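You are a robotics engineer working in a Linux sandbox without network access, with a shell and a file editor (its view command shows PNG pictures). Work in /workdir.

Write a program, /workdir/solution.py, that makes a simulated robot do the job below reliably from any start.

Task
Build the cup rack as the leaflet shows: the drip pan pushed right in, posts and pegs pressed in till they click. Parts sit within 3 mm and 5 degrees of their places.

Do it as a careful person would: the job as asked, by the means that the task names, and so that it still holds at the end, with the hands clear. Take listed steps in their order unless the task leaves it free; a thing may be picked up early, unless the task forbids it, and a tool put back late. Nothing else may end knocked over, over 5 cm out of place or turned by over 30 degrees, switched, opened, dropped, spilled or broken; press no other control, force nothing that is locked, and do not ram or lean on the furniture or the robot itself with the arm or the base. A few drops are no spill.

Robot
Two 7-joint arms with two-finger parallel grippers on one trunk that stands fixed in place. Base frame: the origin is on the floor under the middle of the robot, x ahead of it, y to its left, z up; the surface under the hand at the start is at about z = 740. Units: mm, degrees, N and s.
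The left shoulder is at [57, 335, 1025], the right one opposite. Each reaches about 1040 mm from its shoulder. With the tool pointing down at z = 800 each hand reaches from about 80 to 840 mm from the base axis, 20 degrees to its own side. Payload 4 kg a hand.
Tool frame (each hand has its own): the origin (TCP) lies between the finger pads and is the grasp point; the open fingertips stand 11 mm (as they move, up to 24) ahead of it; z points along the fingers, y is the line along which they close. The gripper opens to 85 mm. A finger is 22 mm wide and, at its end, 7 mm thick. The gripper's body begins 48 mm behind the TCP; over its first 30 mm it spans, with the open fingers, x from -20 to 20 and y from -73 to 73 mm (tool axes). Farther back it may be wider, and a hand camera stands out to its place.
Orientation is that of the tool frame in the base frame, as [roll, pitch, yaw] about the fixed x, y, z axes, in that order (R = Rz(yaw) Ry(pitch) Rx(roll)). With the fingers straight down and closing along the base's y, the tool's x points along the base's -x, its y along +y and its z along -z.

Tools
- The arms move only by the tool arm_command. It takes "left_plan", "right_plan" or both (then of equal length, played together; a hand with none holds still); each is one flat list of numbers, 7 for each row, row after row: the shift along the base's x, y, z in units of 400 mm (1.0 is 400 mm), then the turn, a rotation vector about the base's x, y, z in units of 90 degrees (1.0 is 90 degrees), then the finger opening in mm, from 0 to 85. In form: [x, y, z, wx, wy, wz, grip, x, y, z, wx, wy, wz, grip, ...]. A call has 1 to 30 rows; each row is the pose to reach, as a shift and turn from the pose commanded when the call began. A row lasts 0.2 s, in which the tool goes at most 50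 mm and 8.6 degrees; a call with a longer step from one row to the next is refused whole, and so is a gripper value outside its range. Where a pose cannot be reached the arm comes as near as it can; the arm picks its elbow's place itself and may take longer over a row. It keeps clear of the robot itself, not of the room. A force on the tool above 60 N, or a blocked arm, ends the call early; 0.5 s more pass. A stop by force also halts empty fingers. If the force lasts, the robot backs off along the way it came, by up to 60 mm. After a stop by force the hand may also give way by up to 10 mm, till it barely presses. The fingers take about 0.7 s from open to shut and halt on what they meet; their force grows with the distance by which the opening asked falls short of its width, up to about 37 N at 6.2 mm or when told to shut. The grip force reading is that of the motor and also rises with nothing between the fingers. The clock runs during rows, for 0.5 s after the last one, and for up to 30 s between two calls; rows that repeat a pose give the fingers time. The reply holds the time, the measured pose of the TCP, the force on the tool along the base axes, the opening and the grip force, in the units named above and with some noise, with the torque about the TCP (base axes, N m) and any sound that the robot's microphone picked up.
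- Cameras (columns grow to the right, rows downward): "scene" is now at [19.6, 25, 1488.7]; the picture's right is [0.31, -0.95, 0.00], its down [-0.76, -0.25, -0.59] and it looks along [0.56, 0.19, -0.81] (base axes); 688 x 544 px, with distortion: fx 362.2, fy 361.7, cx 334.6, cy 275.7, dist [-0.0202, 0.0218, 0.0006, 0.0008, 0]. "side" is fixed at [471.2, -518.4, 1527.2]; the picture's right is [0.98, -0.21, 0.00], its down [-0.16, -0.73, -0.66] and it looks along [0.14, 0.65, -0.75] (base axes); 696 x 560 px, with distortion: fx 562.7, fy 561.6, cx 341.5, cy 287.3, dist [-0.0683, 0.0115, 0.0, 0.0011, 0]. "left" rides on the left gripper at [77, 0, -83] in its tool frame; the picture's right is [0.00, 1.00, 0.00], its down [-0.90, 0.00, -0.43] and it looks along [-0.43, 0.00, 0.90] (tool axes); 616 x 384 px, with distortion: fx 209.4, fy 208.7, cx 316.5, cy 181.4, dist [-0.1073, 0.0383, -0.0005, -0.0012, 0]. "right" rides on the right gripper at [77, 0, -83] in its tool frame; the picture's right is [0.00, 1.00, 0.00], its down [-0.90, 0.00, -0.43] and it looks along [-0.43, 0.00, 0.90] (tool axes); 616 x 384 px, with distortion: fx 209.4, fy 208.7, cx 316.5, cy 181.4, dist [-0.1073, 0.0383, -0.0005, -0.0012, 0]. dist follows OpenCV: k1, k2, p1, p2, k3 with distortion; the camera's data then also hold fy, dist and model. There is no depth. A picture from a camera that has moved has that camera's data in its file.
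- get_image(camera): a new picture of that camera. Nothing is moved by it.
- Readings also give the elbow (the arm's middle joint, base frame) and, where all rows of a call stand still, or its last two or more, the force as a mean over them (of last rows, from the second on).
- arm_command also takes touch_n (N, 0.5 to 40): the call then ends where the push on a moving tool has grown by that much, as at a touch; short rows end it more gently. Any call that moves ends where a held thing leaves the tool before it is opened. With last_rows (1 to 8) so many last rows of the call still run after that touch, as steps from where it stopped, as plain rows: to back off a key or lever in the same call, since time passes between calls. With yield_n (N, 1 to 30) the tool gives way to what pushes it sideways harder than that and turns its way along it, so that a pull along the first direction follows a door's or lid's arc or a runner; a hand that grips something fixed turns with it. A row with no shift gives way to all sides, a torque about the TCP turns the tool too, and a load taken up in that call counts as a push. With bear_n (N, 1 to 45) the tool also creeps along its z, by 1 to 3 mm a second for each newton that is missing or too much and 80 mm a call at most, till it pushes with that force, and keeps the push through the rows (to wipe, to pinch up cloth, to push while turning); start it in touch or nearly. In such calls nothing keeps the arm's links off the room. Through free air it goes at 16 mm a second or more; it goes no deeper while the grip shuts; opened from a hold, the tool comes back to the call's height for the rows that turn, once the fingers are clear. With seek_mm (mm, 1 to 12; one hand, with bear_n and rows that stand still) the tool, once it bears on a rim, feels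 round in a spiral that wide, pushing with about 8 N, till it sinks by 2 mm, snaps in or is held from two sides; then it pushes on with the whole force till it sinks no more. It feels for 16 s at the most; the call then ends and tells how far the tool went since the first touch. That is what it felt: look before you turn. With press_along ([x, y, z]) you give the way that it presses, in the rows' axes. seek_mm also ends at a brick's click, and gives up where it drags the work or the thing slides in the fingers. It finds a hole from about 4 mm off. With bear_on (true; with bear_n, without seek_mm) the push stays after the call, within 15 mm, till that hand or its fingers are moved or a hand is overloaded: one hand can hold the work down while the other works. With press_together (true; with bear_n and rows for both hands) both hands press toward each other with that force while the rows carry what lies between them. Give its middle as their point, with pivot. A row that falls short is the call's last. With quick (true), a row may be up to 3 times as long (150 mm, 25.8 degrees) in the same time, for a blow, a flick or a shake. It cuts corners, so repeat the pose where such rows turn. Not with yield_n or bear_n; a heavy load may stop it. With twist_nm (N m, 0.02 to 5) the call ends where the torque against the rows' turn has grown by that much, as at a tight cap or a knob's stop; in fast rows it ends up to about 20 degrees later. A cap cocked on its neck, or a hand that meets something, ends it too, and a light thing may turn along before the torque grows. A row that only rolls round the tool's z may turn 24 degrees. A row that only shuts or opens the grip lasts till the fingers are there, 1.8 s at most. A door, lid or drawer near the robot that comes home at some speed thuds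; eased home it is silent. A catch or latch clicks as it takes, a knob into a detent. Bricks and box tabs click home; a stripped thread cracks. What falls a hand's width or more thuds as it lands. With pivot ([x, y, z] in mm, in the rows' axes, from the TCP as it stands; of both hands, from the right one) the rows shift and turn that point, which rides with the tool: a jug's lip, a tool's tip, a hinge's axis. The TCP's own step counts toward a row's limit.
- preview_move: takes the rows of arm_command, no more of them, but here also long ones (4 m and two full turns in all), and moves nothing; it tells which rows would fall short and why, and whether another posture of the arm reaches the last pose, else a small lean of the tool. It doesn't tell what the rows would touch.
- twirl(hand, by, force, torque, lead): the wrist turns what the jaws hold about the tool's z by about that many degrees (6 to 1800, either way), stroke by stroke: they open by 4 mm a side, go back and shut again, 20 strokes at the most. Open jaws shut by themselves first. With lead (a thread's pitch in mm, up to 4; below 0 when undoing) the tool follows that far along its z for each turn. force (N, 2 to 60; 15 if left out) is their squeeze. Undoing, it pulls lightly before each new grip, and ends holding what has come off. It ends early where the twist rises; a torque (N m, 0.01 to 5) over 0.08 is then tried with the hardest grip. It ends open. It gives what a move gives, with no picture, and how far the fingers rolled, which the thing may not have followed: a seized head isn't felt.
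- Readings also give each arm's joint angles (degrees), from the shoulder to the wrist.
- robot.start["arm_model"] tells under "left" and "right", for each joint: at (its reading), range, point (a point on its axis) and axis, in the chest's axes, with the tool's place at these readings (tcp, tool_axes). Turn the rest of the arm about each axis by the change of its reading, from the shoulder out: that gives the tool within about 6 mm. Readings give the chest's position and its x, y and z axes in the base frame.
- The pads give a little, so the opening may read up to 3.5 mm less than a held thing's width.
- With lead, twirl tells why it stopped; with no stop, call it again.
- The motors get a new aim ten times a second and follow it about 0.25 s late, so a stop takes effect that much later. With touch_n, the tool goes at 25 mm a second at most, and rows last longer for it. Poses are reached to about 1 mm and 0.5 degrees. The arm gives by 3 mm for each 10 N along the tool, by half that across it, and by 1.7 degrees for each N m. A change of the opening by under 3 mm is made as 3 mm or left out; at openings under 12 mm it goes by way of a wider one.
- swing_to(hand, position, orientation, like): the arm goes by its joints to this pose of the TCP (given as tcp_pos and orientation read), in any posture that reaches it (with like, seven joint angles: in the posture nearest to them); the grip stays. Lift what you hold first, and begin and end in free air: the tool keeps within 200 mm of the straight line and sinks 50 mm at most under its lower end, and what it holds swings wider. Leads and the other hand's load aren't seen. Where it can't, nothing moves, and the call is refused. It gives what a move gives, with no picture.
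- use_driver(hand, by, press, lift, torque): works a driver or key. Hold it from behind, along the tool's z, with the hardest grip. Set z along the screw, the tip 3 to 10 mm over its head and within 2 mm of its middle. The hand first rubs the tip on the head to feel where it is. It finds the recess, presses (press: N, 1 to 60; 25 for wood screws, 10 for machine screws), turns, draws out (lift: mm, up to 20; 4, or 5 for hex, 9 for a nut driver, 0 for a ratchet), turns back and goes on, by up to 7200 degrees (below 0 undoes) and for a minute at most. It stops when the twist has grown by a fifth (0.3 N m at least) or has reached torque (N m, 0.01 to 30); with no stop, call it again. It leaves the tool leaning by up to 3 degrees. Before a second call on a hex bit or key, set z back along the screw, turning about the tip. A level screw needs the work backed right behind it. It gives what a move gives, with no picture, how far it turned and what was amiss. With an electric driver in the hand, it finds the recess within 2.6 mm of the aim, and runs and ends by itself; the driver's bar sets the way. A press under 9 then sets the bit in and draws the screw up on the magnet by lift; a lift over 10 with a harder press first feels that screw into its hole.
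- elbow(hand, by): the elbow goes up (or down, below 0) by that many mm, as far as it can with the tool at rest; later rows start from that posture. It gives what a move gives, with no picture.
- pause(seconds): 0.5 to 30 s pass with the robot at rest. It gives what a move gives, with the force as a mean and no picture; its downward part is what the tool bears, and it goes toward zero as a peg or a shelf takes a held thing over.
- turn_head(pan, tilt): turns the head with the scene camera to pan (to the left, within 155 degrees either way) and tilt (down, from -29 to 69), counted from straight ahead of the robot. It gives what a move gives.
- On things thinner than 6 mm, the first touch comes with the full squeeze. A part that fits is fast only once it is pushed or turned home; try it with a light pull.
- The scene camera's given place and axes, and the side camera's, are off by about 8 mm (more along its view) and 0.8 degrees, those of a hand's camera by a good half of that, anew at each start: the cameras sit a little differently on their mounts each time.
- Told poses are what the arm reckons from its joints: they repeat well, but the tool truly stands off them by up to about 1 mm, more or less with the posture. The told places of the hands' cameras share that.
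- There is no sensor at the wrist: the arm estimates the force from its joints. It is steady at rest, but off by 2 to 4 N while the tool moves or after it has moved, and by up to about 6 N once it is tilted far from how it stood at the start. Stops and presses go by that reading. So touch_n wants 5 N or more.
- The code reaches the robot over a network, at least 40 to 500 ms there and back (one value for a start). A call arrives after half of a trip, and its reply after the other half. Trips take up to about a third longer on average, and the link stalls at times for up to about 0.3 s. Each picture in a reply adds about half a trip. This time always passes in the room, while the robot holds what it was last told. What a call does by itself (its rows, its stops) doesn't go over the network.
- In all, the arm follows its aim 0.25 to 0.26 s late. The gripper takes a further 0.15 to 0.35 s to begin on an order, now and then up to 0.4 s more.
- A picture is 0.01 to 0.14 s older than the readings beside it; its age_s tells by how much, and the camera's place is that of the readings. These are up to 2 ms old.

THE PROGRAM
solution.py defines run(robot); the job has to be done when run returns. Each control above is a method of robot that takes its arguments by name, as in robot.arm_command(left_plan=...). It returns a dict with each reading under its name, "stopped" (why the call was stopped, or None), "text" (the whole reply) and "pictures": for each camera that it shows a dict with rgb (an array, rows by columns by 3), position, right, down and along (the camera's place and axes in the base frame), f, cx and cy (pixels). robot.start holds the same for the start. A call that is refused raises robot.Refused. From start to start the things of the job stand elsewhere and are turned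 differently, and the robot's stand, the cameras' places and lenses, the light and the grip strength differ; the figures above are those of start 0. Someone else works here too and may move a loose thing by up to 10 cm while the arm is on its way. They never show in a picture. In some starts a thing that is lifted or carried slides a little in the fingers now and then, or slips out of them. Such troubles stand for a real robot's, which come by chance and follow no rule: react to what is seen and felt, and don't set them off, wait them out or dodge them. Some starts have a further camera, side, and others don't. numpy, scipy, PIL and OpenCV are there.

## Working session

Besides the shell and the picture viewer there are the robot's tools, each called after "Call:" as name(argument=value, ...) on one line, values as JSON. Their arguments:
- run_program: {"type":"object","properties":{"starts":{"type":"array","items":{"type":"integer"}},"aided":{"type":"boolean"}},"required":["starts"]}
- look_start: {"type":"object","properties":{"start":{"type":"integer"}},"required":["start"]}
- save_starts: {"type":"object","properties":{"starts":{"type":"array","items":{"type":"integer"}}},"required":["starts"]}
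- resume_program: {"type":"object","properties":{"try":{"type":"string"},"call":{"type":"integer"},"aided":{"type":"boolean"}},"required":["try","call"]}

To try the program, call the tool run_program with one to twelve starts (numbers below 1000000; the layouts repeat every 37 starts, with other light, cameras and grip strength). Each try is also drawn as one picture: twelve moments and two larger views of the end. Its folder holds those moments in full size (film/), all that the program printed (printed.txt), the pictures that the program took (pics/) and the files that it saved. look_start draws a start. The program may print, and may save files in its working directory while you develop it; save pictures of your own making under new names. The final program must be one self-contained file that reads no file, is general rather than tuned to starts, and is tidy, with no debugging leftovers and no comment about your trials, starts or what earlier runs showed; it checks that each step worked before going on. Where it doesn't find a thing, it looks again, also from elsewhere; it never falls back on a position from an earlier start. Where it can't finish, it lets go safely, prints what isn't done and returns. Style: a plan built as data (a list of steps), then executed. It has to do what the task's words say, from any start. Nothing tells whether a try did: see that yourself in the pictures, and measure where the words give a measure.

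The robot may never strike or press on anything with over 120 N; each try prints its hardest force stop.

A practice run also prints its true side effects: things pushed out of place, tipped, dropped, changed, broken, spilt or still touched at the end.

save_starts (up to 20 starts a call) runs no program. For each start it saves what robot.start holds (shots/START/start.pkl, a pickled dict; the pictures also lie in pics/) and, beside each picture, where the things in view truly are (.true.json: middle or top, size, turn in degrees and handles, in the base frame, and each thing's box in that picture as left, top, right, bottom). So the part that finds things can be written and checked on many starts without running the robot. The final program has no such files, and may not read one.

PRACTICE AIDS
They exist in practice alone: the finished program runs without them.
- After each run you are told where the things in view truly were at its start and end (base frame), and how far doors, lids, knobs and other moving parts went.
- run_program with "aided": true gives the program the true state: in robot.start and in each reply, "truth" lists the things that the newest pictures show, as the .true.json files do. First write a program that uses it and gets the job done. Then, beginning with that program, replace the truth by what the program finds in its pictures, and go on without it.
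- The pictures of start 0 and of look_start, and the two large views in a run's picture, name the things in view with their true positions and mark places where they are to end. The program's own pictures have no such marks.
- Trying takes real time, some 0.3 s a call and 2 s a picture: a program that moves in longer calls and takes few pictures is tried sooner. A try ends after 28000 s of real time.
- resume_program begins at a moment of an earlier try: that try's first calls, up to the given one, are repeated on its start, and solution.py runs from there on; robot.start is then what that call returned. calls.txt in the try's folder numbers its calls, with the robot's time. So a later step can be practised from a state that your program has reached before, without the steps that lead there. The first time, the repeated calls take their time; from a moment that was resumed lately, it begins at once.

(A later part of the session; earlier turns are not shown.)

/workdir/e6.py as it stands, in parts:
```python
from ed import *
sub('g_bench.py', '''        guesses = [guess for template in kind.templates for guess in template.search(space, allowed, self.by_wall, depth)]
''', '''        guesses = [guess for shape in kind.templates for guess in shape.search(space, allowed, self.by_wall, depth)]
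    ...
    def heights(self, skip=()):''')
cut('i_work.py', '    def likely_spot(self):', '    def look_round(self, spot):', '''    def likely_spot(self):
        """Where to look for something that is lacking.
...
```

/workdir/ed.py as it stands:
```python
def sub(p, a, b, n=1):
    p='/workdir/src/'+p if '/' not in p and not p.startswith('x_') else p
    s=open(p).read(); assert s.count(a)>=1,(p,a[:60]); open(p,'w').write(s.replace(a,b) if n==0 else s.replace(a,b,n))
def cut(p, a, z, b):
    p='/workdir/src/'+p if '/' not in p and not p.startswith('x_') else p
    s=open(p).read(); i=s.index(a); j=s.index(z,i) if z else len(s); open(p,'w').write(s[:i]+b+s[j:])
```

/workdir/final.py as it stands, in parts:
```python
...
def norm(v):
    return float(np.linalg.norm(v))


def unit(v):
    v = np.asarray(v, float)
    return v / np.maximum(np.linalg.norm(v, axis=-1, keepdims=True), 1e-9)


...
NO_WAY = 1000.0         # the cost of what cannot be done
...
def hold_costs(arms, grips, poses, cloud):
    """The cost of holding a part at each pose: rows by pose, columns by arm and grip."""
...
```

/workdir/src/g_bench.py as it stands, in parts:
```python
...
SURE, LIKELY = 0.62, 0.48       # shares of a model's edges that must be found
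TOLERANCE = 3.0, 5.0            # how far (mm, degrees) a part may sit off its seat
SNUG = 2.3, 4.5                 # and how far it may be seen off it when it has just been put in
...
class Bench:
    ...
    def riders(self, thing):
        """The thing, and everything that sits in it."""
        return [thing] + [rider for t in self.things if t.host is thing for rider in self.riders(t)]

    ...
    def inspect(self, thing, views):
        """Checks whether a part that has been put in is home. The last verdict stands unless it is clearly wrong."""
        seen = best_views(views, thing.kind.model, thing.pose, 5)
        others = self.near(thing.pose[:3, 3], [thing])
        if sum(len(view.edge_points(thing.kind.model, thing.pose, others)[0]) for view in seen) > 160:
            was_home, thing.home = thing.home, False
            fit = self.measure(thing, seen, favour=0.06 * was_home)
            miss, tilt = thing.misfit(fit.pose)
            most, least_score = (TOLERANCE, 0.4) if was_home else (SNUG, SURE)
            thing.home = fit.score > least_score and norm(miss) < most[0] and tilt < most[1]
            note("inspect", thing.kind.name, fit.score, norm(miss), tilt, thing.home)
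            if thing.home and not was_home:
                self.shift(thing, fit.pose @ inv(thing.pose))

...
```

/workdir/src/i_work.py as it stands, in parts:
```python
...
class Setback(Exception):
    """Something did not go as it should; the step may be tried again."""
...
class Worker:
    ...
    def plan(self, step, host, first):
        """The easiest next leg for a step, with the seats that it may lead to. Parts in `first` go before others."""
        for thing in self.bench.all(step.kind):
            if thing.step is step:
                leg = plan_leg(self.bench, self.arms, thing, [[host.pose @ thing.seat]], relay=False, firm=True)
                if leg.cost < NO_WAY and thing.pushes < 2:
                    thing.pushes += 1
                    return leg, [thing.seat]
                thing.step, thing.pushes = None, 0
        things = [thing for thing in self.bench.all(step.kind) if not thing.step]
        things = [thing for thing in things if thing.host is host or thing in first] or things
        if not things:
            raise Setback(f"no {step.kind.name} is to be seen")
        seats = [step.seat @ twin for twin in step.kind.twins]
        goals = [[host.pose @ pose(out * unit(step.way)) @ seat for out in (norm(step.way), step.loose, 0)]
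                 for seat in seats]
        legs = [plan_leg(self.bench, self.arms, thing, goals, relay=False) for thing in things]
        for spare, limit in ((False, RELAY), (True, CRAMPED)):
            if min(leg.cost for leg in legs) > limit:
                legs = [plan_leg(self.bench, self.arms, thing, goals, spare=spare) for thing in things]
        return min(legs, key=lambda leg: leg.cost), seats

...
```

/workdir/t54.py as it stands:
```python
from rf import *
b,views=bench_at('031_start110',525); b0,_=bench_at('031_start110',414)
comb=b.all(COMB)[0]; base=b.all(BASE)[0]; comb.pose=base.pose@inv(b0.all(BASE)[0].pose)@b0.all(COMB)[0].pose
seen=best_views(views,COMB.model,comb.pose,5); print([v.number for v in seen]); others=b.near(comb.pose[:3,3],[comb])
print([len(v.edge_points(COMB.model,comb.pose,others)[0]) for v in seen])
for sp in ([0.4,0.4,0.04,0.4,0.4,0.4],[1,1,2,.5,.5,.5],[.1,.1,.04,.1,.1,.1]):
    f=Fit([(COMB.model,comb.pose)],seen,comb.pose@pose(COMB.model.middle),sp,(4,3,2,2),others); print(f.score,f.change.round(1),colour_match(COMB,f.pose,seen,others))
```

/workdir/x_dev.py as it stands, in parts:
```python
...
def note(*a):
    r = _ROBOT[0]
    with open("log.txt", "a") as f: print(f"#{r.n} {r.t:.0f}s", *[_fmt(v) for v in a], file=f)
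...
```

```bash
cd /workdir && cat src/j_plan.py src/e_parts.py && cat rf.py && cat x_dev.py
```

```text
# ----------------------------------------------------------------------------
# The plan, in the leaflet's order
# ----------------------------------------------------------------------------

# seat: the part's pose in its host. way: from the seat to where it enters. via: from there to where it is
# let down beside the host. bias: how far off its line it is led. play: how far (mm, degrees) it can sit
# off that line. astray: how far off that line it may be seen and still be left. loose: how far short of
# the seat it stands by itself. beyond: how far past the seat the hand aims. press: with how many newtons
# it then bears. clicks: a click must be heard.
Step = collections.namedtuple("Step", "kind host seat way via bias play astray loose beyond press clicks",
                              defaults=(None, None, None, (0, 0, 0), (0, 0, 0), (0.3, 0.3), SNUG[0], 0, 0, 0, False))

PLAN = [
    Step(BASE),
    Step(PAN, BASE, PAN_SEAT, PAN_WAY, bias=(0, 0, 3.5), play=(1.5, 0.5), beyond=3),
    Step(COMB, BASE, at(0, 0, 28), (0, 0, 33), play=(1, 0.5), beyond=0.5),
    Step(HOLDER, BASE, HOLDER_SEAT, (0, 0, 27), via=(20, 0, 0), bias=(-1.3, 0, 0), play=(1.2, 1.5), astray=1.6,
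         beyond=0.5),
    Step(DIVIDER, HOLDER, at(3.5, 0, 4), (0, 0, 82), loose=35),
    *[Step(POST, BASE, at(x, y, 36), (0, 0, 26), loose=4, press=30, clicks=True) for x, y in CORNERS],
    Step(TIER, BASE, at(0, 0, 141), (0, 0, 45), press=10),
    *[Step(PEG, TIER, at(x, 0, 6), (0, 0, 20), loose=4, press=25, clicks=True) for x in SOCKETS],
    *[Step(BAR, TIER, at(x, 0, 24), (0, 0, 21), press=20) for x in (108, -108)],
]
TRIES = 12      # for each step


def run(robot):
    """Looks the table over and does the open steps, till a fresh look shows that none is left."""
    worker, setbacks = Worker(robot), collections.Counter()
    while max(setbacks.values(), default=0) < TRIES:
        current = None
        try:
            worker.recover()
            worker.survey()
            if all(map(worker.is_done, PLAN)):
                break
            for current, step in enumerate(PLAN):
                if not worker.is_done(step):
                    worker.do(step, setbacks[current])
            setbacks[None] += 2
        except Exception as trouble:    # whatever it was, the next round empties the hands and looks again
            print(f"Setback: {trouble}")
            note("SETBACK", trouble)
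            setbacks[current] += 1
    try:
        worker.recover()
        worker.make_way()
    except (Setback, robot.Refused) as trouble:
        print(f"While clearing the hands: {trouble}")
    undone = [f"step {number} ({step.kind.name})" for number, step in enumerate(PLAN, 1) if not worker.is_done(step)]
    print("Not done: " + ", ".join(undone) if undone else "The rack is built.")

# ----------------------------------------------------------------------------
# The parts of the kit, each in its own frame: upright, its foot at z = 0
# ----------------------------------------------------------------------------

TABLE = 740.0
RACK_HEIGHT = 212.0
CORNERS = [(108, 58), (-108, 58), (108, -58), (-108, -58)]
SOCKETS = [60, 0, -60]


def both(low, high):
    """A range and its mirror image."""
    return (low, high), (-high, -low)


def base_pieces():
    return ([rod(11.9, (0, 56), x, y, bore=7.6) for x, y in CORNERS]
            + [box(x, (-58, 58), (0, 52)) for x in both(96.1, 98.9)]
            + [box((-98.9, 98.9), (55.2, 58), (0, 52)), box((-98.9, 98.9), (-58, -55.2), (24, 52)),
               box((-96.1, 96.1), (-55.2, 55.2), (24, 27.5)), box((-96, 96), (-70, 58), (0, 3.5))])


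def pan_pieces():
    return ([box(x, (-49.3, 69.2), (0, 13.5)) for x in both(84.3, 86.8)]
            + [box((-86.8, 86.8), y, (0, 13.5)) for y in ((-49.3, -47.2), (66.7, 69.2))]
            + [box((-86.8, 86.8), (-49.3, 69.2), (0, 2)), box((-19.8, 19.8), (-69, -65), (0, 30)),
               box((-19.8, 19.8), (-65, -49.3), (0, 3.7))])


def comb_pieces():
    fin = [(-44, 1), (44, 1), (33.7, 39), (27, 46), (-27, 46), (-33.7, 39)]
    return ([box((-94.8, 94.8), y, (0, 2.6)) for y in both(44.4, 53.7)]
            + [prism(fin, 0, 34 * k - 1.9, 34 * k + 1.9) for k in range(-2, 3)])


def holder_pieces():
    return ([box(x, (-43, 43), (0, 80)) for x in ((-19.5, -16.9), (23.9, 26.5))]
            + [box((-19.5, 26.5), y, (0, 80)) for y in both(40.5, 43)]
            + [box(x, y, (2, 78)) for x in ((-16.9, -13), (20, 23.9)) for y in both(2.2, 5.2)]
            + [box((-19.5, 26.5), (-43, 43), (0, 3)), box((-27, -19.5), (-38, 38), (48, 50.4)),
               box((-27, -25), (-38, 38), (30, 50.4))])


def divider_pieces():
    return [box((-19.4, 19.4), (-1.5, 1.5), (0, 90))]


def post_pieces():
    return [rod(5.3, (0, 1.5)), rod(6.8, (1.5, 20)), rod(9.5, (20, 105)), rod(6.1, (105, 142.5)),
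            rod(4.6, (142.5, 144))]


def tier_pieces():
    return ([rod(11.8, (0, 24), x, y, bore=6.7) for x, y in CORNERS]
            + [box(x, (-57.9, 57.9), (0, 24)) for x in both(96, 98.8)]
            + [box((-98.8, 98.8), y, (0, 24)) for y in both(55.1, 57.9)]
            + [box((-96, 96), (-55.1, 55.1), (0, 3.3))] + [rod(9.8, (3.3, 20), x, 0, bore=5.4) for x in SOCKETS])


def peg_pieces():
    return [rod(3.6, (0, 2)), rod(5, (2, 14.5)), rod(9, (14.5, 17)), domed_rod(6.5, (17, 64))]


def bar_pieces():
    return [rod(11.5, (0, 23), 0, y) for y in (58, -58)] + [box((-5.8, 5.8), (-63, 63), (23, 33.5))]


POST_HOLES = [(x, 22) for x in (-90, -30, 30, 90)]
PEG_HOLES = [(x, -24) for x in SOCKETS]


def post_block_pieces():
    return [box((-108, 108), (-42, 42), (0, 24))] + [rod(5.3, (23.9, 24.1), x, y) for x, y in PEG_HOLES]


def divider_block_pieces():
    return [box((-30, 30), y, (0, 24)) for y in both(2, 20)]


class Grip:
    """A way to hold a part: the tool's pose in the part's frame.

    The pads close along `closing` (degrees round z) on `point`, where the part is `width` thick,
    and reach `sink` below it. The tool leans by `lean` about the closing line. For more reach it
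    may come tipped by `tip` across that line; the part then squares itself with the pads.
    A hold that is not `firm` lets the part swivel when it is pushed. For a flat part the hand
    aims deeper by `dig`, so that the fingertips brush the table.
    """

    def __init__(self, point, closing, width, sink, lean=0, tip=0, cost=0.0, room=16, firm=True, dig=0):
        a = np.radians(lean)
        behind_tip = (sink - 11 * abs(np.sin(a))) / np.cos(a)
        self.pose, square = (at(*point, closing - 90) @ pose(turn=(angle, 0, 0)) @ pose(turn=(0, lean, 0)) @ DOWN
                             @ at(z=behind_tip - tip_reach(width)) for angle in (tip, 0))
        self.hold = inv(square)
        self.width, self.opening = width, min(FULL_OPENING, width + room)
        self.cost, self.firm, self.dig = cost, firm, dig


def grips(point, closing, width, sink, leans=(0, 16, -16, 32, -32), **options):
    """The same hold with the hand either way round, at several leans."""
    return [Grip(point, closing + half, width, sink, lean, **options) for half in (0, 180) for lean in leans]


def lying_grips(rest, holds):
    """Holds that are described for a part as it lies on the table."""
    for grip in holds:
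        grip.pose, grip.hold, grip.firm = inv(rest) @ grip.pose, grip.hold @ rest, False
    return holds


def slants(point, width, sink, leans=(-45, -22, 0, 32, 45, 58), **options):
    """Holds across a part that lies with its head toward -x, from which it can be stood up."""
    return [Grip(point, closing, width, sink, side * lean, **options)
            for closing, side in ((270, 1), (90, -1)) for lean in leans]


class Kind:
    """What is known of a part beforehand.

    rests: how it may lie on the table. relay_rests: how it may be set down there.
    twins: turns that leave it the same. mixups: other poses that look much the same in a picture.
    marks: the solids by which it is first spotted, if not its own.
    """

    def __init__(self, name, pieces, colour=None, grips=(), rests=(np.eye(4),), twins=(0,), mixups=(), marks=None,
                 relay_rests=None):
        self.name, self.model, self.colour = name, Model(pieces), colour
        self.relay_rests = rests[:1] if relay_rests is None else relay_rests
        self.rests, self.twins, self.mixups = rests, [at(yaw=a) for a in twins], mixups
        self.marks, self.all_grips = Model(marks) if marks else self.model, grips

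    def upright(self, T):
        """Of the poses that look the same as T, the one that the grips are made for."""
        if len(self.twins) > 2:
            return T @ at(yaw=np.degrees(np.arctan2(T[2, 1], T[2, 0])))
        if self is BAR and T[2, 0] < 0:
            return T @ at(yaw=180)
        if self is DIVIDER:
            T = T @ pose((0, 0, 90), (180, 0, 0)) if T[2, 2] < 0 else T
            return T @ at(yaw=180) if T[2, 1] > 0 else T
        return T

    def clears(self, grip, opening):
        """How far the hand, so wide open, stays from the part."""
        return hand_model(opening).clearance(apply(inv(grip.pose), self.model.skin))

    def grips(self):
        return [grip for grip in self.all_grips if self.clears(grip, grip.opening) > 1.5]

    def spare_grips(self):
        """Holds on every piece from every side, for a part that has come to lie in an odd way."""
        holds = []
        for side_up, piece, across in itertools.product(SIDES_UP, [self.model, *self.model.pieces], (0, 1)):
            corners = apply(side_up, piece.corners)
            size = np.ptp(corners, axis=0).round(1)
            sink, along = min(9, size[2] / 2), np.eye(3)[1 - across] * (size[1 - across] / 2 - 12)
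            middle = corners.max(axis=0) - [size[0] / 2, size[1] / 2, sink]
            if 2 < size[across] < 75 and size[2] > 8:
                for point in (middle - along, middle, middle + along) if size[1 - across] > 40 else [middle]:
                    holds += lying_grips(side_up, grips(point, 90 * across, size[across], sink,
                                                        (0, 24, -24, 45, -45), cost=10))
        return [g for g in holds if self.clears(g, g.opening) > 1.5 and self.clears(g, 2 * (g.width // 2) + 2) > -1]

    def templates(self):
        return [Template(self.marks, rest, self.colour, 360 if len(self.twins) != 2 else 180) for rest in self.rests]


def half_turn(x=0, y=0):
    return at(x, y, 0, 180) @ at(-x, -y)


GREY, GREEN, WOOD, GREY_SPOT = range(4)
PEG_LYING = pose((0, 0, 8.2), (0, -93, 0)) @ at(z=-32)
POST_LYING = pose((0, 0, 9.5), (0, -90, 0)) @ at(z=-72)
DIVIDER_FLAT = pose((0, 0, 1.5), (0, -90, 0)) @ at(z=-45, yaw=90)
BAR_LEVEL = pose((0, 0, 11.5), (0, -90, 0)) @ at(z=-17)
BAR_LYING = pose((17, 0, 19.8), (0, -114, 0))
BAR_ROCKING = pose((0, 0, 5), (0, -18, 0))          # let go like this, it rocks back onto its feet
HOLDER_LYING = pose((0, 0, 23), (0, 90, 0)) @ at(-3.5, 0, -40)
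SIDES_UP = [pose(turn=turn) for turn in ((0, 0, 0), (180, 0, 0), (90, 0, 0), (-90, 0, 0), (0, 90, 0), (0, -90, 0))]
ALL_ROUND = range(0, 360, 30)

BASE = Kind("base", base_pieces(), GREY, mixups=[half_turn()],
            grips=[g for y in (56.6, -56.6) for g in grips((0, y, 40), 90, 2.7, 11, (0, 16, -16))])
PAN = Kind("drip pan", pan_pieces(), GREY, mixups=[half_turn(0, 9.8)],
           grips=grips((0, -67, 23), 90, 4, 7, room=12) + grips((0, -67, 21), 0, 39, 12, cost=3)
           + [g for x in (85.3, -85.3) for g in grips((x, 5, 9), 0, 2.1, 5, cost=5)]
           + [g for x, y in ((0, 68), (48, -48.3), (-48, -48.3)) for g in grips((x, y, 9), 90, 2.1, 5, cost=5)])
COMB = Kind("saucer comb", comb_pieces(), GREEN, twins=(0, 180), mixups=[at(34), at(-34)],
            grips=[g for k in range(-2, 3) for g in grips((34 * k, 0, 32), 0, 3.8, 14, cost=3 * abs(k))]
            + grips((0, 0, 36), 90, 72, 9, cost=10, firm=False))
HOLDER = Kind("chopstick holder", holder_pieces(), GREY, relay_rests=[at(), HOLDER_LYING],
              mixups=[half_turn(3.5), pose((7, 0, 80), (0, 180, 0)), pose((0, 0, 80), (180, 0, 0))],
              grips=grips((3.5, 0, 68), 0, 46, 12)
              + [g for y in (41.8, -41.8)
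                 for g in grips((3.5, y, 70), 90, 2.5, 10, (0, 16, -16, 28, -28, 38, -38), cost=2)]
              + [g for y in (41.8, -41.8) for x in (10, -3)
                 for g in grips((x, y, 75), 90, 2.5, 11, (46, -46, 56, -56), cost=2, firm=False)]
              + [g for y in (28, -28) for g in grips((3.5, y, 69), 0, 46, 14, (45, -45, 58, -58), cost=2, firm=False)]
              + [g for yaw, top in ((0, 23), (90, 43), (180, 23), (270, 43))
                 for g in lying_grips(pose(turn=(0, -90, 0)) @ at(yaw=yaw) @ at(-3.5, 0, -40),
                                      grips((0, 0, top - 5), 0, 80, 7, (0, 20, -20), cost=10))])
DIVIDER = Kind("divider", divider_pieces(), GREEN, twins=(0, 180), rests=[at(z=4), DIVIDER_FLAT],
               relay_rests=[DIVIDER_FLAT],
               grips=grips((0, 0, 82), 90, 3, 8, room=14)
               + [g for x in (11, -11) for g in grips((x, 0, 83), 90, 3, 12, (48, -48, 62, -62), cost=3)]
               + [g for yaw in (0, 180) for g in lying_grips(pose(turn=(0, -90, 0)) @ at(z=-45, yaw=yaw),
                                                             grips((0, 0, 12), 90, 3, 8, (0, 25, -25), cost=5))]
               + lying_grips(DIVIDER_FLAT, slants((-30, 0, 2), 38.8, 1.2, dig=3)))
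POST = Kind("post", post_pieces(), GREY_SPOT, twins=ALL_ROUND, rests=[POST_LYING],
            mixups=[pose((0, 0, 125), (180, 0, 0))],
            grips=[g for a in (0, 45, 90, 135) for g in grips((0, 0, 124), a, 12, 17, (0, 16, -16))]
            + lying_grips(POST_LYING, slants((-5, 0, 9.5), 19, 7.5) + slants((30, 0, 9.5), 19, 7.5, (-22, 0), cost=5)
                          + slants((-50, 0, 9.5), 12.2, 7, (0, 32), cost=10)))
TIER = Kind("upper tier", tier_pieces(), GREY, twins=(0, 180),
            grips=[g for a in (0, 90) for g in grips((0, 0, 13), a, 20, 8, (0, 16, -16, 30, -30))]
            + [g for x, y, closing in ((0, 56.5, 90), (0, -56.5, 90), (97.4, 0, 0), (-97.4, 0, 0))
               for g in grips((x, y, 17), closing, 2.8, 10, (0, 30, -30), cost=10, firm=False)])
PEG = Kind("peg", peg_pieces(), GREEN, twins=ALL_ROUND, mixups=[pose((0, 0, 64), (180, 0, 0))],
           rests=[PEG_LYING, at(z=9.5), at()], relay_rests=[at(), PEG_LYING],
           grips=[g for a in (0, 45, 90, 135) for g in grips((0, 0, 48), a, 13, 14, (0, 12, -12))]
           + lying_grips(PEG_LYING, slants((-12, 0, 7.5), 13, 6, room=12)
                         + [g for x in (-25, 2) for g in grips((x, 0, 7.5), 90, 13, 6, (0,), cost=5, room=9)]
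                         + [g for y in (7, -7) for g in grips((0, y, 8), 0, 64, 6, (0,), cost=10, room=12)]))
BAR = Kind("carrying bar", bar_pieces(), GREY, twins=(0, 180), relay_rests=[at(), BAR_ROCKING, BAR_LYING],
           grips=grips((0, 0, 28), 0, 11.6, 11)
           + [g for tip in (14, -14) for g in grips((0, 0, 28), 0, 11.6, 11, (0,), tip=tip, cost=15)]
           + [g for y in (58, -58) for g in lying_grips(
               BAR_LEVEL, slants((11.5, y, 11.5), 23, 6.5, (26,)) + slants((10, y, 11.5), 23, 8, (0,)))])
POST_BLOCK = Kind("post block", post_block_pieces(), GREY_SPOT, mixups=[half_turn(0, 22), at(60), at(-60)],
                  marks=[rod(r, (z - 3, z + 1), x, y) for x, y in POST_HOLES for r, z in ((8, 108), (5, 146))])
DIVIDER_BLOCK = Kind("divider block", divider_block_pieces())

HOLDER_SEAT = at(119.5, 0, 5)
PAN_SEAT, PAN_WAY = at(0, -14.6, 4), (0, -130, 0)
"""rf.py RUN call[,call..] [size] : overlay of the best fit of each member kind made after those calls (red before, yellow after)"""
from dev import *
G=src('a_geom','b_hand','c_vision','d_arm','e_parts','f_search','g_bench'); globals().update(G)
def fits(run):
    f=open(f'runs/{run}/fits.pkl','rb'); out=[]
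    while True:
        try: out.append(pickle.load(f))
        except EOFError: return out
def picfiles(run): return [p for p in sorted(glob.glob(f'runs/{run}/pics/*.png'),key=lambda p:int(p.split('/')[-1].split('_')[0])) if '/000_' not in p]
def load(run,d):
    pics=picfiles(run)
    m=lambda L:[(G[n].model,T) for n,T in L if n]
    vs=[]
    for n,cam,tool,op,ld in d['views']:
        v=View(loadpic(pics[n]),op); v.tool=tool; v.camera=cam; v.load=m(ld); vs.append(v)
    return m(d['members']),vs,m(d['others'])
def draw(v,members,motion,others,label,size=620):
    uv=[np.vstack([v.project(apply(M@T,v.edge_points(m,M@T,[(a,M@U) for a,U in members if U is not T]+others)[0])) for m,T in members]) for M in (np.eye(4),motion)]
    if not len(uv[1]): return overlay(v.rgb,[],size,label=label,box=[(0,0),(616,384)])
    return overlay(v.rgb,uv,size,25,label,cols=((0,0,255),(0,255,255)))
class _A: pass
def bench_at(run,call=None):
    """bench and views of the first survey update at or after this call"""
    ns=sorted(int(f.split('bench')[-1][:-4]) for f in glob.glob(f'runs/{run}/bench*.pkl')); n=ns[-1] if call is None else min(k for k in ns if k>=call)
    ths,top,clutter,vs=pickle.load(open(f'runs/{run}/bench{n}.pkl','rb')); KINDS={k.name:k for k in G.values() if isinstance(k,Kind)}
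    b=Bench(); b.top,b.clutter=top,clutter; b.things=[Thing(KINDS[k],T) for k,T,h in ths]
    for t,(k,T,h) in zip(b.things,ths): t.host=b.things[h] if h is not None else None
    pics=picfiles(run); arms={}; views=[]
    for num,name,cam,tool,op,wood in vs:
        v=View(loadpic(pics[num]),op); v.tool=tool; v.camera=cam; v.arm=arms.setdefault(name,_A()); v.arm.wood=wood; v.arm.name=name; v.number=num; views.append(v)
    return b,views
def crops(views,point,r=120,size=330,things=()):
    ims=[]
    for v in views:
        loc=apply(inv(v.camera),point); uv=v.pixels(loc)
        if loc[2]<20 or not v.inside(uv,10): continue
        px=r*v.focal[0]/loc[2]; k=size/(2*px); M=np.array([[k,0,size/2-k*uv[0]],[0,k,size/2-k*uv[1]]])
        im=cv2.warpAffine(v.rgb[:,:,::-1],M,(size,size),flags=cv2.INTER_CUBIC)
        for m,T in things:
            for q in v.project(apply(T,v.edge_points(m,T)[0]))@M[:,:2].T+M[:,2]: cv2.circle(im,tuple(map(int,q)),1,(0,255,255),-1)
        cv2.putText(im,str(v.number),(3,14),0,.5,(0,255,255),1); ims.append((norm(loc),im))
    return [im for _,im in sorted(ims,key=lambda e:e[0])]
if __name__=='__main__':
    ims=[]; args=sys.argv[1:]; size=int(args.pop()) if len(args)%2 else 420
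    for run,calls in zip(args[::2],args[1::2]):
        best={}
        for d in fits(run):
            key=(d['call'],d['members'][0][0])
            if d['call'] in map(int,calls.split(',')) and (key not in best or d['score']>best[key]['score']): best[key]=d
        for d in best.values():
            me,vs,ot=load(run,d); ims.append(draw(vs[-1],me,d['motion'],ot,f"#{d['call']} {d['members'][0][0]} {d['score']:.2f}",size))
    cv2.imwrite('v/a.png',tile(ims,3 if len(ims)>4 else 2))

import time as _time
_T0 = _time.time()
_ROBOT = [None]
def yaw_of(T): return np.degrees(np.arctan2(T[1, 0], T[0, 0]))
Arm.force = property(lambda s: np.array(s.reply[s.name + "_contact_force"], float))
def _fmt(v):
    if isinstance(v, (float, np.floating)): return f"{v:.2f}"
    if isinstance(v, np.ndarray): return "[" + " ".join(f"{x:.1f}" for x in v.ravel()) + "]"
    if isinstance(v, Exception) and not isinstance(v, Setback):
        import traceback; return "Error " + "".join(traceback.format_exception(v))[-900:]
    if isinstance(v, tuple): return "(" + " ".join(_fmt(x) for x in v) + ")"
    return str(v)
class _Spy:
    def __init__(s, r): s._r = r; s.n = 0; s.t = 0; s.Refused = r.Refused; s.start = r.start
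    def __getattr__(s, k):
        f = getattr(s._r, k)
        def g(**kw):
            if s.n > 1150: raise RuntimeError("too many calls")
            try: rep = f(**kw)
            except s.Refused as e:
                s.n += 1; note("REFUSED", k, str(e)[:300]); raise
            s.n += 1; s.t = rep.get("time", s.t)
            if "truth" in rep and k == "get_image":
                s.truth = rep["truth"]
                with open("truth.pkl", "ab") as fh: _pickle.dump((s.n, s.truth), fh)
            odd = {q: v for q, v in rep.items() if q not in s._r.start and q not in ("pictures", "text", "stopped", "taken", "truth") and not any(w in q for w in ("mean force", "joints allow", "stopped in", "stops so far"))}
            if k == "elbow": odd = None
            if rep.get("stopped") or odd: note("  !", str(rep.get("stopped")).replace("the force on the tool changed by as much as was asked; the commanded pose now lies on the row's line, as far along as the tool got", "touch")[:300], str(odd)[:500] if odd else "")
            return rep
        return g
def note(*a):
    r = _ROBOT[0]
    with open("log.txt", "a") as f: print(f"#{r.n} {r.t:.0f}s", *[_fmt(v) for v in a], file=f)
_run = run
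def run(robot):
    _ROBOT[0] = robot = _Spy(robot)
    try: _run(robot)
    except Exception:
        import traceback; note(traceback.format_exc()); print(traceback.format_exc()[-600:])
    import resource; note("end", _time.time() - _T0, "rss", resource.getrusage(0).ru_maxrss // 1000, "cpu", _time.process_time())


import pickle as _pickle
_PICS = [0]
_look = Arm.look
def _look2(self):
    v = _look(self); v.number = _PICS[0]; _PICS[0] += 1
    return v
Arm.look = _look2
_NAMES = {id(k.model): n for n, k in list(globals().items()) if isinstance(k, Kind)}
_fit = Fit.__init__
_FITS = [0]
def _fit2(self, members, views, frame, spread, reaches=(5, 3, 2, 2), others=(), **kw):
    _fit(self, members, views, frame, spread, reaches, others, **kw)
    if len(views) <= 2 and views and views[-1].number == _PICS[0] - 1 and _PICS[0] > 14:
        nm = lambda L: [(_NAMES.get(id(m)), T) for m, T in L]
        with open("fits.pkl", "ab") as f:
            _pickle.dump(dict(call=_ROBOT[0].n, members=nm(members), others=nm(others), frame=frame, spread=spread, reaches=reaches, motion=self.motion, score=self.score,
                              views=[(v.number, v.camera, v.tool, v.opening, nm(getattr(v, "load", []))) for v in views]), f)
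Fit.__init__ = _fit2

_TRUE = {"cup rack base": BASE, "drip pan": PAN, "saucer comb": COMB, "chopstick holder": HOLDER, "divider": DIVIDER, "rack post": POST,
         "upper tier": TIER, "cup peg": PEG, "carrying bar": BAR}
def _truths(kind):
    tr = getattr(_ROBOT[0], "truth", None) or []
    tr = tr["things"] if isinstance(tr, dict) else tr
    return [t for t in tr if _TRUE.get(t["name"]) is kind and "centre" in t]
def _miss(thing):
    ts = _truths(thing.kind)
    if not ts: return ""
    m = thing.kind.model.middle * ([1, 0, 1] if thing.kind in (BASE, PAN) else 1)
    c = apply(thing.pose, m); t = min(ts, key=lambda t: norm(c - t["centre"]))
    return f"true-est {_fmt(np.array(t['centre']) - c)} tilt {t['tilt']}/{np.degrees(np.arccos(np.clip(thing.pose[2,2],-1,1))):.1f}" + ("" if len(thing.kind.twins) > 2 else f" yaw {wrap(2*(t['yaw']-yaw_of(thing.pose)))/2:.1f}")
_cl = Worker.check_load
def _cl2(self, arm, view, **kw):
    try: return _cl(self, arm, view, **kw)
    finally:
        m = _miss(arm.load)
        if m: note("     ", m)
Worker.check_load = _cl2
_do = Worker.do
def _do2(self, step, *a):
    _do(self, step, *a)
    me = [t for t in self.bench.things if t.step is step][0]
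    if _truths(me.kind): note("   DONE", me.kind.name, _miss(me), "| host", me.host and _miss(me.host))
    else: note("   DONE", me.kind.name)
Worker.do = _do2

_upd = Bench.update
def _upd2(self, views, *a):
    _upd(self, views, *a)
    with open(f"bench{_ROBOT[0].n}.pkl", "wb") as f:
        _pickle.dump(([(t.kind.name, t.pose, self.things.index(t.host) if t.host in self.things else None) for t in self.things], self.top, self.clutter,
                      [(v.number, v.arm.name, v.camera, v.tool, v.opening, v.arm.wood) for v in views]), f)
Bench.update = _upd2
```

```bash
cd /workdir && for f in runs/0{26,28,29,30,31}_*/log.txt; do grep -B1 " inspect " $f | grep -v '^--' | paste - - | sed "s|^|$(basename $(dirname $f)) |"; done | awk '{n=NF; if ($(n-2)>1.9 || $(n-3)<0.5 || $(n-1)>2.5) print}' | sed 's/#[0-9]* [0-9]*s//2' | cut -c1-170 | tail -40; python3 t54.py
```

```text
026_start19 #528 1005s   measure chopstick holder 0.71 0 [0.0 1.9 1.3 0.1 1.7 -0.1]	 inspect chopstick holder 0.71 2.32 1.75 True
026_start20 #456 904s   measure chopstick holder 0.76 0 [-0.4 1.5 0.7 0.3 2.7 0.4]	 inspect chopstick holder 0.76 1.72 2.71 True
026_start49 #286 600s   measure saucer comb 0.78 0 [-0.1 1.3 -1.7 0.1 -0.7 -0.7]	 inspect saucer comb 0.78 2.12 1.03 True
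026_start49 #413 847s   measure saucer comb 0.78 0 [0.8 1.5 -1.5 0.0 -0.7 -0.9]	 inspect saucer comb 0.78 2.27 1.13 True
026_start49 #413 847s   measure drip pan 0.76 0 [1.9 -0.0 0.2 0.1 -0.2 0.0]	 inspect drip pan 0.76 1.95 0.22 True
026_start58 #234 508s   measure saucer comb 0.86 0 [0.6 1.7 0.9 -0.5 -0.0 -0.1]	 inspect saucer comb 0.86 2.00 0.56 True
026_start64 #386 781s   measure saucer comb 0.64 0 [-1.3 1.1 -1.0 -0.2 -0.1 -0.3]	 inspect saucer comb 0.64 2.02 0.33 True
026_start64 #584 1192s   measure saucer comb 0.64 0 [-1.4 1.2 -0.8 -0.2 -0.2 0.2]	 inspect saucer comb 0.64 2.09 0.31 True
028_start22 #118 259s   measure saucer comb 0.76 0 [1.1 1.8 0.4 -0.6 -0.4 0.0]	 inspect saucer comb 0.76 2.12 0.69 True
028_start22 #192 448s   measure saucer comb 0.75 0 [1.3 1.7 0.4 -0.5 -0.3 -0.1]	 inspect saucer comb 0.75 2.15 0.61 True
028_start22 #334 786s   measure saucer comb 0.75 0 [1.2 1.5 0.5 -0.5 -0.0 0.0]	 inspect saucer comb 0.75 2.00 0.49 True
028_start22 #423 988s   measure saucer comb 0.75 0 [1.4 1.5 0.4 -0.3 -0.3 0.1]	 inspect saucer comb 0.75 2.07 0.46 True
028_start22 #532 1224s   measure saucer comb 0.74 0 [1.7 1.5 0.3 -0.3 0.1 0.2]	 inspect saucer comb 0.74 2.25 0.35 True
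028_start22 #564 1296s   measure saucer comb 0.73 0 [1.6 1.5 0.1 -0.4 0.2 0.1]	 inspect saucer comb 0.73 2.18 0.50 True
028_start22 #596 1364s   measure saucer comb 0.74 0 [1.7 1.6 0.4 -0.5 0.0 0.1]	 inspect saucer comb 0.74 2.35 0.49 True
028_start22 #741 1670s   measure saucer comb 0.72 0 [1.3 1.6 0.5 -0.4 -0.3 0.3]	 inspect saucer comb 0.72 2.14 0.58 True
028_start22 #875 1938s   measure saucer comb 0.73 0 [1.6 1.2 0.3 -0.1 -0.0 0.3]	 inspect saucer comb 0.73 2.04 0.26 True
028_start8 #346 640s   measure chopstick holder 0.74 0 [0.4 1.9 -0.2 0.1 1.9 0.1]	 inspect chopstick holder 0.74 1.95 1.87 True
028_start8 #488 917s   measure chopstick holder 0.71 0 [0.2 1.8 0.6 0.0 1.3 0.2]	 inspect chopstick holder 0.71 1.93 1.32 True
028_start8 #637 1207s   measure chopstick holder 0.69 0 [0.4 1.9 0.9 0.3 1.1 0.6]	 inspect chopstick holder 0.69 2.18 1.30 True
028_start8 #694 1333s   measure chopstick holder 0.70 0 [0.4 1.8 0.9 0.5 1.1 0.2]	 inspect chopstick holder 0.70 2.05 1.21 True
028_start8 #732 1413s   measure chopstick holder 0.69 0 [0.3 1.8 1.0 0.3 1.1 0.1]	 inspect chopstick holder 0.69 2.11 1.18 True
028_start8 #855 1708s   measure chopstick holder 0.72 0 [0.3 1.7 1.1 0.3 0.9 0.1]	 inspect chopstick holder 0.72 2.00 0.97 True
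028_start8 #889 1791s   measure chopstick holder 0.69 0 [0.5 1.8 0.9 0.3 1.1 0.5]	 inspect chopstick holder 0.69 2.07 1.20 True
028_start8 #964 1966s   measure chopstick holder 0.69 0 [0.3 1.8 0.9 0.1 1.0 0.4]	 inspect chopstick holder 0.69 2.02 1.10 True
028_start8 #1042 2148s   measure chopstick holder 0.67 0 [0.2 1.6 1.3 0.4 1.1 0.5]	 inspect chopstick holder 0.67 2.12 1.23 True
028_start8 #1080 2235s   measure chopstick holder 0.69 0 [0.4 1.7 1.0 0.0 0.9 0.2]	 inspect chopstick holder 0.69 1.99 0.96 True
030_start97 #452 876s   measure upper tier 0.64 0 [1.9 1.0 0.6 -0.2 0.1 -0.1]	 inspect upper tier 0.64 2.27 0.21 True
030_start97 #452 876s   measure saucer comb 0.81 0 [2.4 0.3 1.2 0.3 0.1 -0.1]	 inspect saucer comb 0.81 2.75 0.36 True
031_start103 #379 811s   measure saucer comb 0.45 0 [-0.2 1.8 -0.1 -0.1 -0.0 -0.4]	 inspect saucer comb 0.45 1.78 0.43 True
031_start107 #131 246s   measure drip pan 0.71 12 [-1.5 -4.0 -0.5 2.3 -0.2 -1.9]	 inspect drip pan 0.71 76.04 2.95 False
031_start107 #169 328s   measure drip pan 0.75 13 [-1.5 1.7 -0.7 2.7 0.1 -2.2]	 inspect drip pan 0.75 76.30 3.44 False
031_start110 #525 1080s   measure saucer comb 0.66 0 [-1.8 -3.1 -3.8 0.1 0.4 -0.4]	 inspect saucer comb 0.66 5.23 0.58 False
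031_start86 #399 698s   measure saucer comb 0.78 0 [-1.8 -1.6 0.5 -0.2 -0.8 -0.1]	 inspect saucer comb 0.78 2.51 0.85 True
031_start86 #399 698s   measure chopstick holder 0.76 0 [-1.9 -1.7 0.4 -0.3 1.5 -0.4]	 inspect chopstick holder 0.76 2.58 1.57 True
[148, 160, 156, 152]
[0, 468, 461, 407]
0.6103681562608909 [-1.7 -1.2 -0.   1.2  0.1 -0.1] 0.9577102657140157
0.6842560673043158 [-2.2 -3.8 -3.9 -0.   0.4 -0.2] 0.9251786053333136
0.6381231722820703 [ 0.   0.2 -0.   0.2  0.  -0. ] 0.8664250461828141
```

```bash
cd /workdir && grep -n "def hold_costs" -A28 src/h_routes.py && grep -n "def plan_leg" -A50 src/h_routes.py
```

```text
51:def hold_costs(arms, grips, poses, cloud):
52-    """The cost of holding a part at each pose: rows by pose, columns by arm and grip."""
53-    tools = np.array([T @ grip.pose for T in poses for grip in grips])
54-    skyline = np.full(GRID_SIZE, TABLE, np.float32)
55-    np.maximum.at(skyline, cell_of(cloud), np.minimum(cloud[:, 2], TABLE + RACK_HEIGHT))
56-    skyline = cv2.dilate(skyline, np.ones((37, 37))) + LINK_ROOM
57-    costs = np.array([reach_costs(arm, tools, skyline) for arm in arms]).reshape(len(arms), len(poses), len(grips))
58-    for i, T in enumerate(poses):
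59-        near = cloud[np.linalg.norm(cloud[:, :2] - T[:2, 3], axis=1) < 380]
60-        for k in np.flatnonzero(costs[:, i].min(axis=0) < NO_WAY):
61-            costs[:, i, k] += grips[k].cost + room_cost(T @ grips[k].pose, grips[k].opening, near)
62-    return np.hstack(costs)
63-
64-
65-def room_map(bench, skip):
66-    """For each cell, how far it is from any thing, and how far from the table's edges."""
67-    return [cv2.distanceTransform(np.pad(free, 1).astype(np.uint8), cv2.DIST_L2, 5)[1:-1, 1:-1] * CELL
68-            for free in (bench.heights(skip) == 0, bench.top)]
69-
70-
71-def plan_points(model, T=np.eye(4)):
72-    """Points all over the ground plan of a model."""
73-    points = apply(T, model.skin) * [1, 1, 0]
74-    return points[np.unique((points / 10).round(), axis=0, return_index=True)[1]]
75-
76-
77-def least(field, points, places):
78-    """The lowest value of a map under a set of points, for each of many poses of the set."""
79-    moved = (points @ some[:, :2, :3].transpose(0, 2, 1) + some[:, None, :2, 3] for some in np.array_split(places, 36))
223:def plan_leg(bench, arms, thing, goals, relay=True, skip=(), firm=False, spare=False):
224-    """The first leg of the easiest way to bring a part to one of the goals.
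225-
226-    A goal is a list of poses that the part passes through; a grip that is not firm stops after the
227-    second and leaves the rest to another. The leg ends at a goal (its number), or at a place where
228-    the part is set down to be taken by another grip or hand. With spare, the spare grips are tried too.
229-    """
230-    grips, cloud = thing.kind.grips, bench.cloud([*bench.riders(thing), *skip])
231-    if spare:
232-        costs = hold_costs(arms, thing.kind.spare_grips, [thing.pose], cloud).reshape(len(arms), -1).min(axis=0)
233-        grips = grips + [thing.kind.spare_grips[k] for k in np.argsort(costs)[:60] if costs[k] < NO_WAY]
234-    take = hold_costs(arms, grips, [thing.pose], cloud)[0] + [thing.failures[arm, g] for arm in arms for g in grips]
235-    finish = hold_costs(arms, grips, [T for goal in goals for T in goal], cloud).reshape(len(goals), -1, len(take))
236-    regrip = NO_WAY if firm else 2 * RELAY * (finish.shape[1] > 2)
237-    finish = np.where([g.firm for g in grips] * len(arms), finish.max(axis=1), finish[:, :2].max(axis=1) + regrip)
238-    finish[:, [g not in thing.kind.grips for g in grips] * len(arms)] = NO_WAY
239-    onward, places = finish, []
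240-    if relay and (take + finish).min() > RELAY:
241-        places = rest_places(bench, thing)
242-    if places:
243-        rest = hold_costs(arms, grips, places, cloud) + [[shakiness(thing, place)] for place in places]
244-        for _ in range(2):
245-            onward = np.vstack([finish, rest + RELAY + (rest + onward.min(axis=0)).min(axis=1, keepdims=True)])
246-    total, ends = take + onward, [goal[0] for goal in goals] + places
247-    for _ in range(12):
248-        end, hold = np.unravel_index(total.argmin(), total.shape)
249-        arm, grip = arms[hold // len(grips)], grips[hold % len(grips)]
250-        if total[end, hold] >= NO_WAY or firm or can_carry(bench, arm, thing, grip, ends[end]):
251-            break
252-        total[:, hold] += 2 * RELAY
253-    if end < len(goals):
254-        return Leg(total[end, hold], thing, arm, grip, end, None)
255-    return Leg(total[end, hold], thing, arm, grip, None, ends[end])
256-
257-
258-def plan_nudge(bench, arms, thing):
259-    """A stroke of the shut fingers that shoves a hemmed-in part to where it can be gripped, or None."""
260-    model, loose = thing.kind.model, [thing] + [t for t in bench.all(thing.kind) if not t.host]
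261-    every, others, fixed = (cloud[np.linalg.norm(cloud[:, :2] - thing.pose[:2, 3], axis=1) < 300]
262-                            for cloud in (bench.cloud(skip) for skip in ((), [thing], loose)))
263-    skin = apply(thing.pose, model.skin)
264-    best, least_cost = None, hold_costs(arms, thing.kind.grips, [thing.pose], others).min() - 100
265-    for angle in CHANCE.uniform(0, 15) + np.arange(0, 360, 15):
266-        way = at(yaw=angle)[:3, 0]
267-        places = [shifted(thing.pose, share * NUDGE * way) for share in (0, 0.3, 0.6, 1)]
268-        rooms = [model.clearance(apply(inv(T), fixed)) for T in places]
269-        after = hold_costs(arms, thing.kind.grips, places[-1:], others).min() + CHANCE.uniform(0, 40)
270-        if min(rooms) < min(0, rooms[0]) - 2.5 or after > least_cost:
271-            continue
272-        for point in CHANCE.choice(skin, 40):
273-            ahead = skin[np.linalg.norm(np.cross(skin - point, way)[:, 2:], axis=1) < 6]
```

```bash
cd /workdir && cp -r src src_031 && python3 - <<'E'
from ed import *
cut('g_bench.py','            most, least_score = (TOLERANCE','            note("inspect"','''            if was_home:        # its seat lets it go nowhere but out
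                thing.home = fit.score > 0.35 and miss @ unit(thing.step.way) < TOLERANCE[0] and tilt < TOLERANCE[1]
            else:
                thing.home = fit.score > SURE and norm(miss) < SNUG[0] and tilt < SNUG[1]
''')
sub('i_work.py','''                    return leg, [thing.seat]
                thing.step, thing.pushes = None, 0
''','''                    return leg, [thing.seat]
                cloud = self.bench.cloud(self.bench.riders(thing))
                if hold_costs(self.arms, step.kind.grips, [thing.pose], cloud).min() >= NO_WAY:
                    raise Setback(f"the {step.kind.name} does not seem to be home, and cannot be got at")
                thing.step, thing.pushes = None, 0
''')
E
sed -n '/def inspect/,/def follow_up/p' src/g_bench.py; grep -n "TOLERANCE" src/*.py; python3 fin.py
```

```text
    def inspect(self, thing, views):
        """Checks whether a part that has been put in is home. The last verdict stands unless it is clearly wrong."""
        seen = best_views(views, thing.kind.model, thing.pose, 5)
        others = self.near(thing.pose[:3, 3], [thing])
        if sum(len(view.edge_points(thing.kind.model, thing.pose, others)[0]) for view in seen) > 160:
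            was_home, thing.home = thing.home, False
            fit = self.measure(thing, seen, favour=0.06 * was_home)
            miss, tilt = thing.misfit(fit.pose)
            if was_home:        # its seat lets it go nowhere but out
                thing.home = fit.score > 0.35 and miss @ unit(thing.step.way) < TOLERANCE[0] and tilt < TOLERANCE[1]
            else:
                thing.home = fit.score > SURE and norm(miss) < SNUG[0] and tilt < SNUG[1]
            note("inspect", thing.kind.name, fit.score, norm(miss), tilt, thing.home)
            if thing.home and not was_home:
                self.shift(thing, fit.pose @ inv(thing.pose))

    def follow_up(self, root, views, space):
src/g_bench.py:9:TOLERANCE = 3.0, 5.0            # how far (mm, degrees) a part may sit off its seat
src/g_bench.py:213:                thing.home = fit.score > 0.35 and miss @ unit(thing.step.way) < TOLERANCE[0] and tilt < TOLERANCE[1]
never read: []
2405 lines
```

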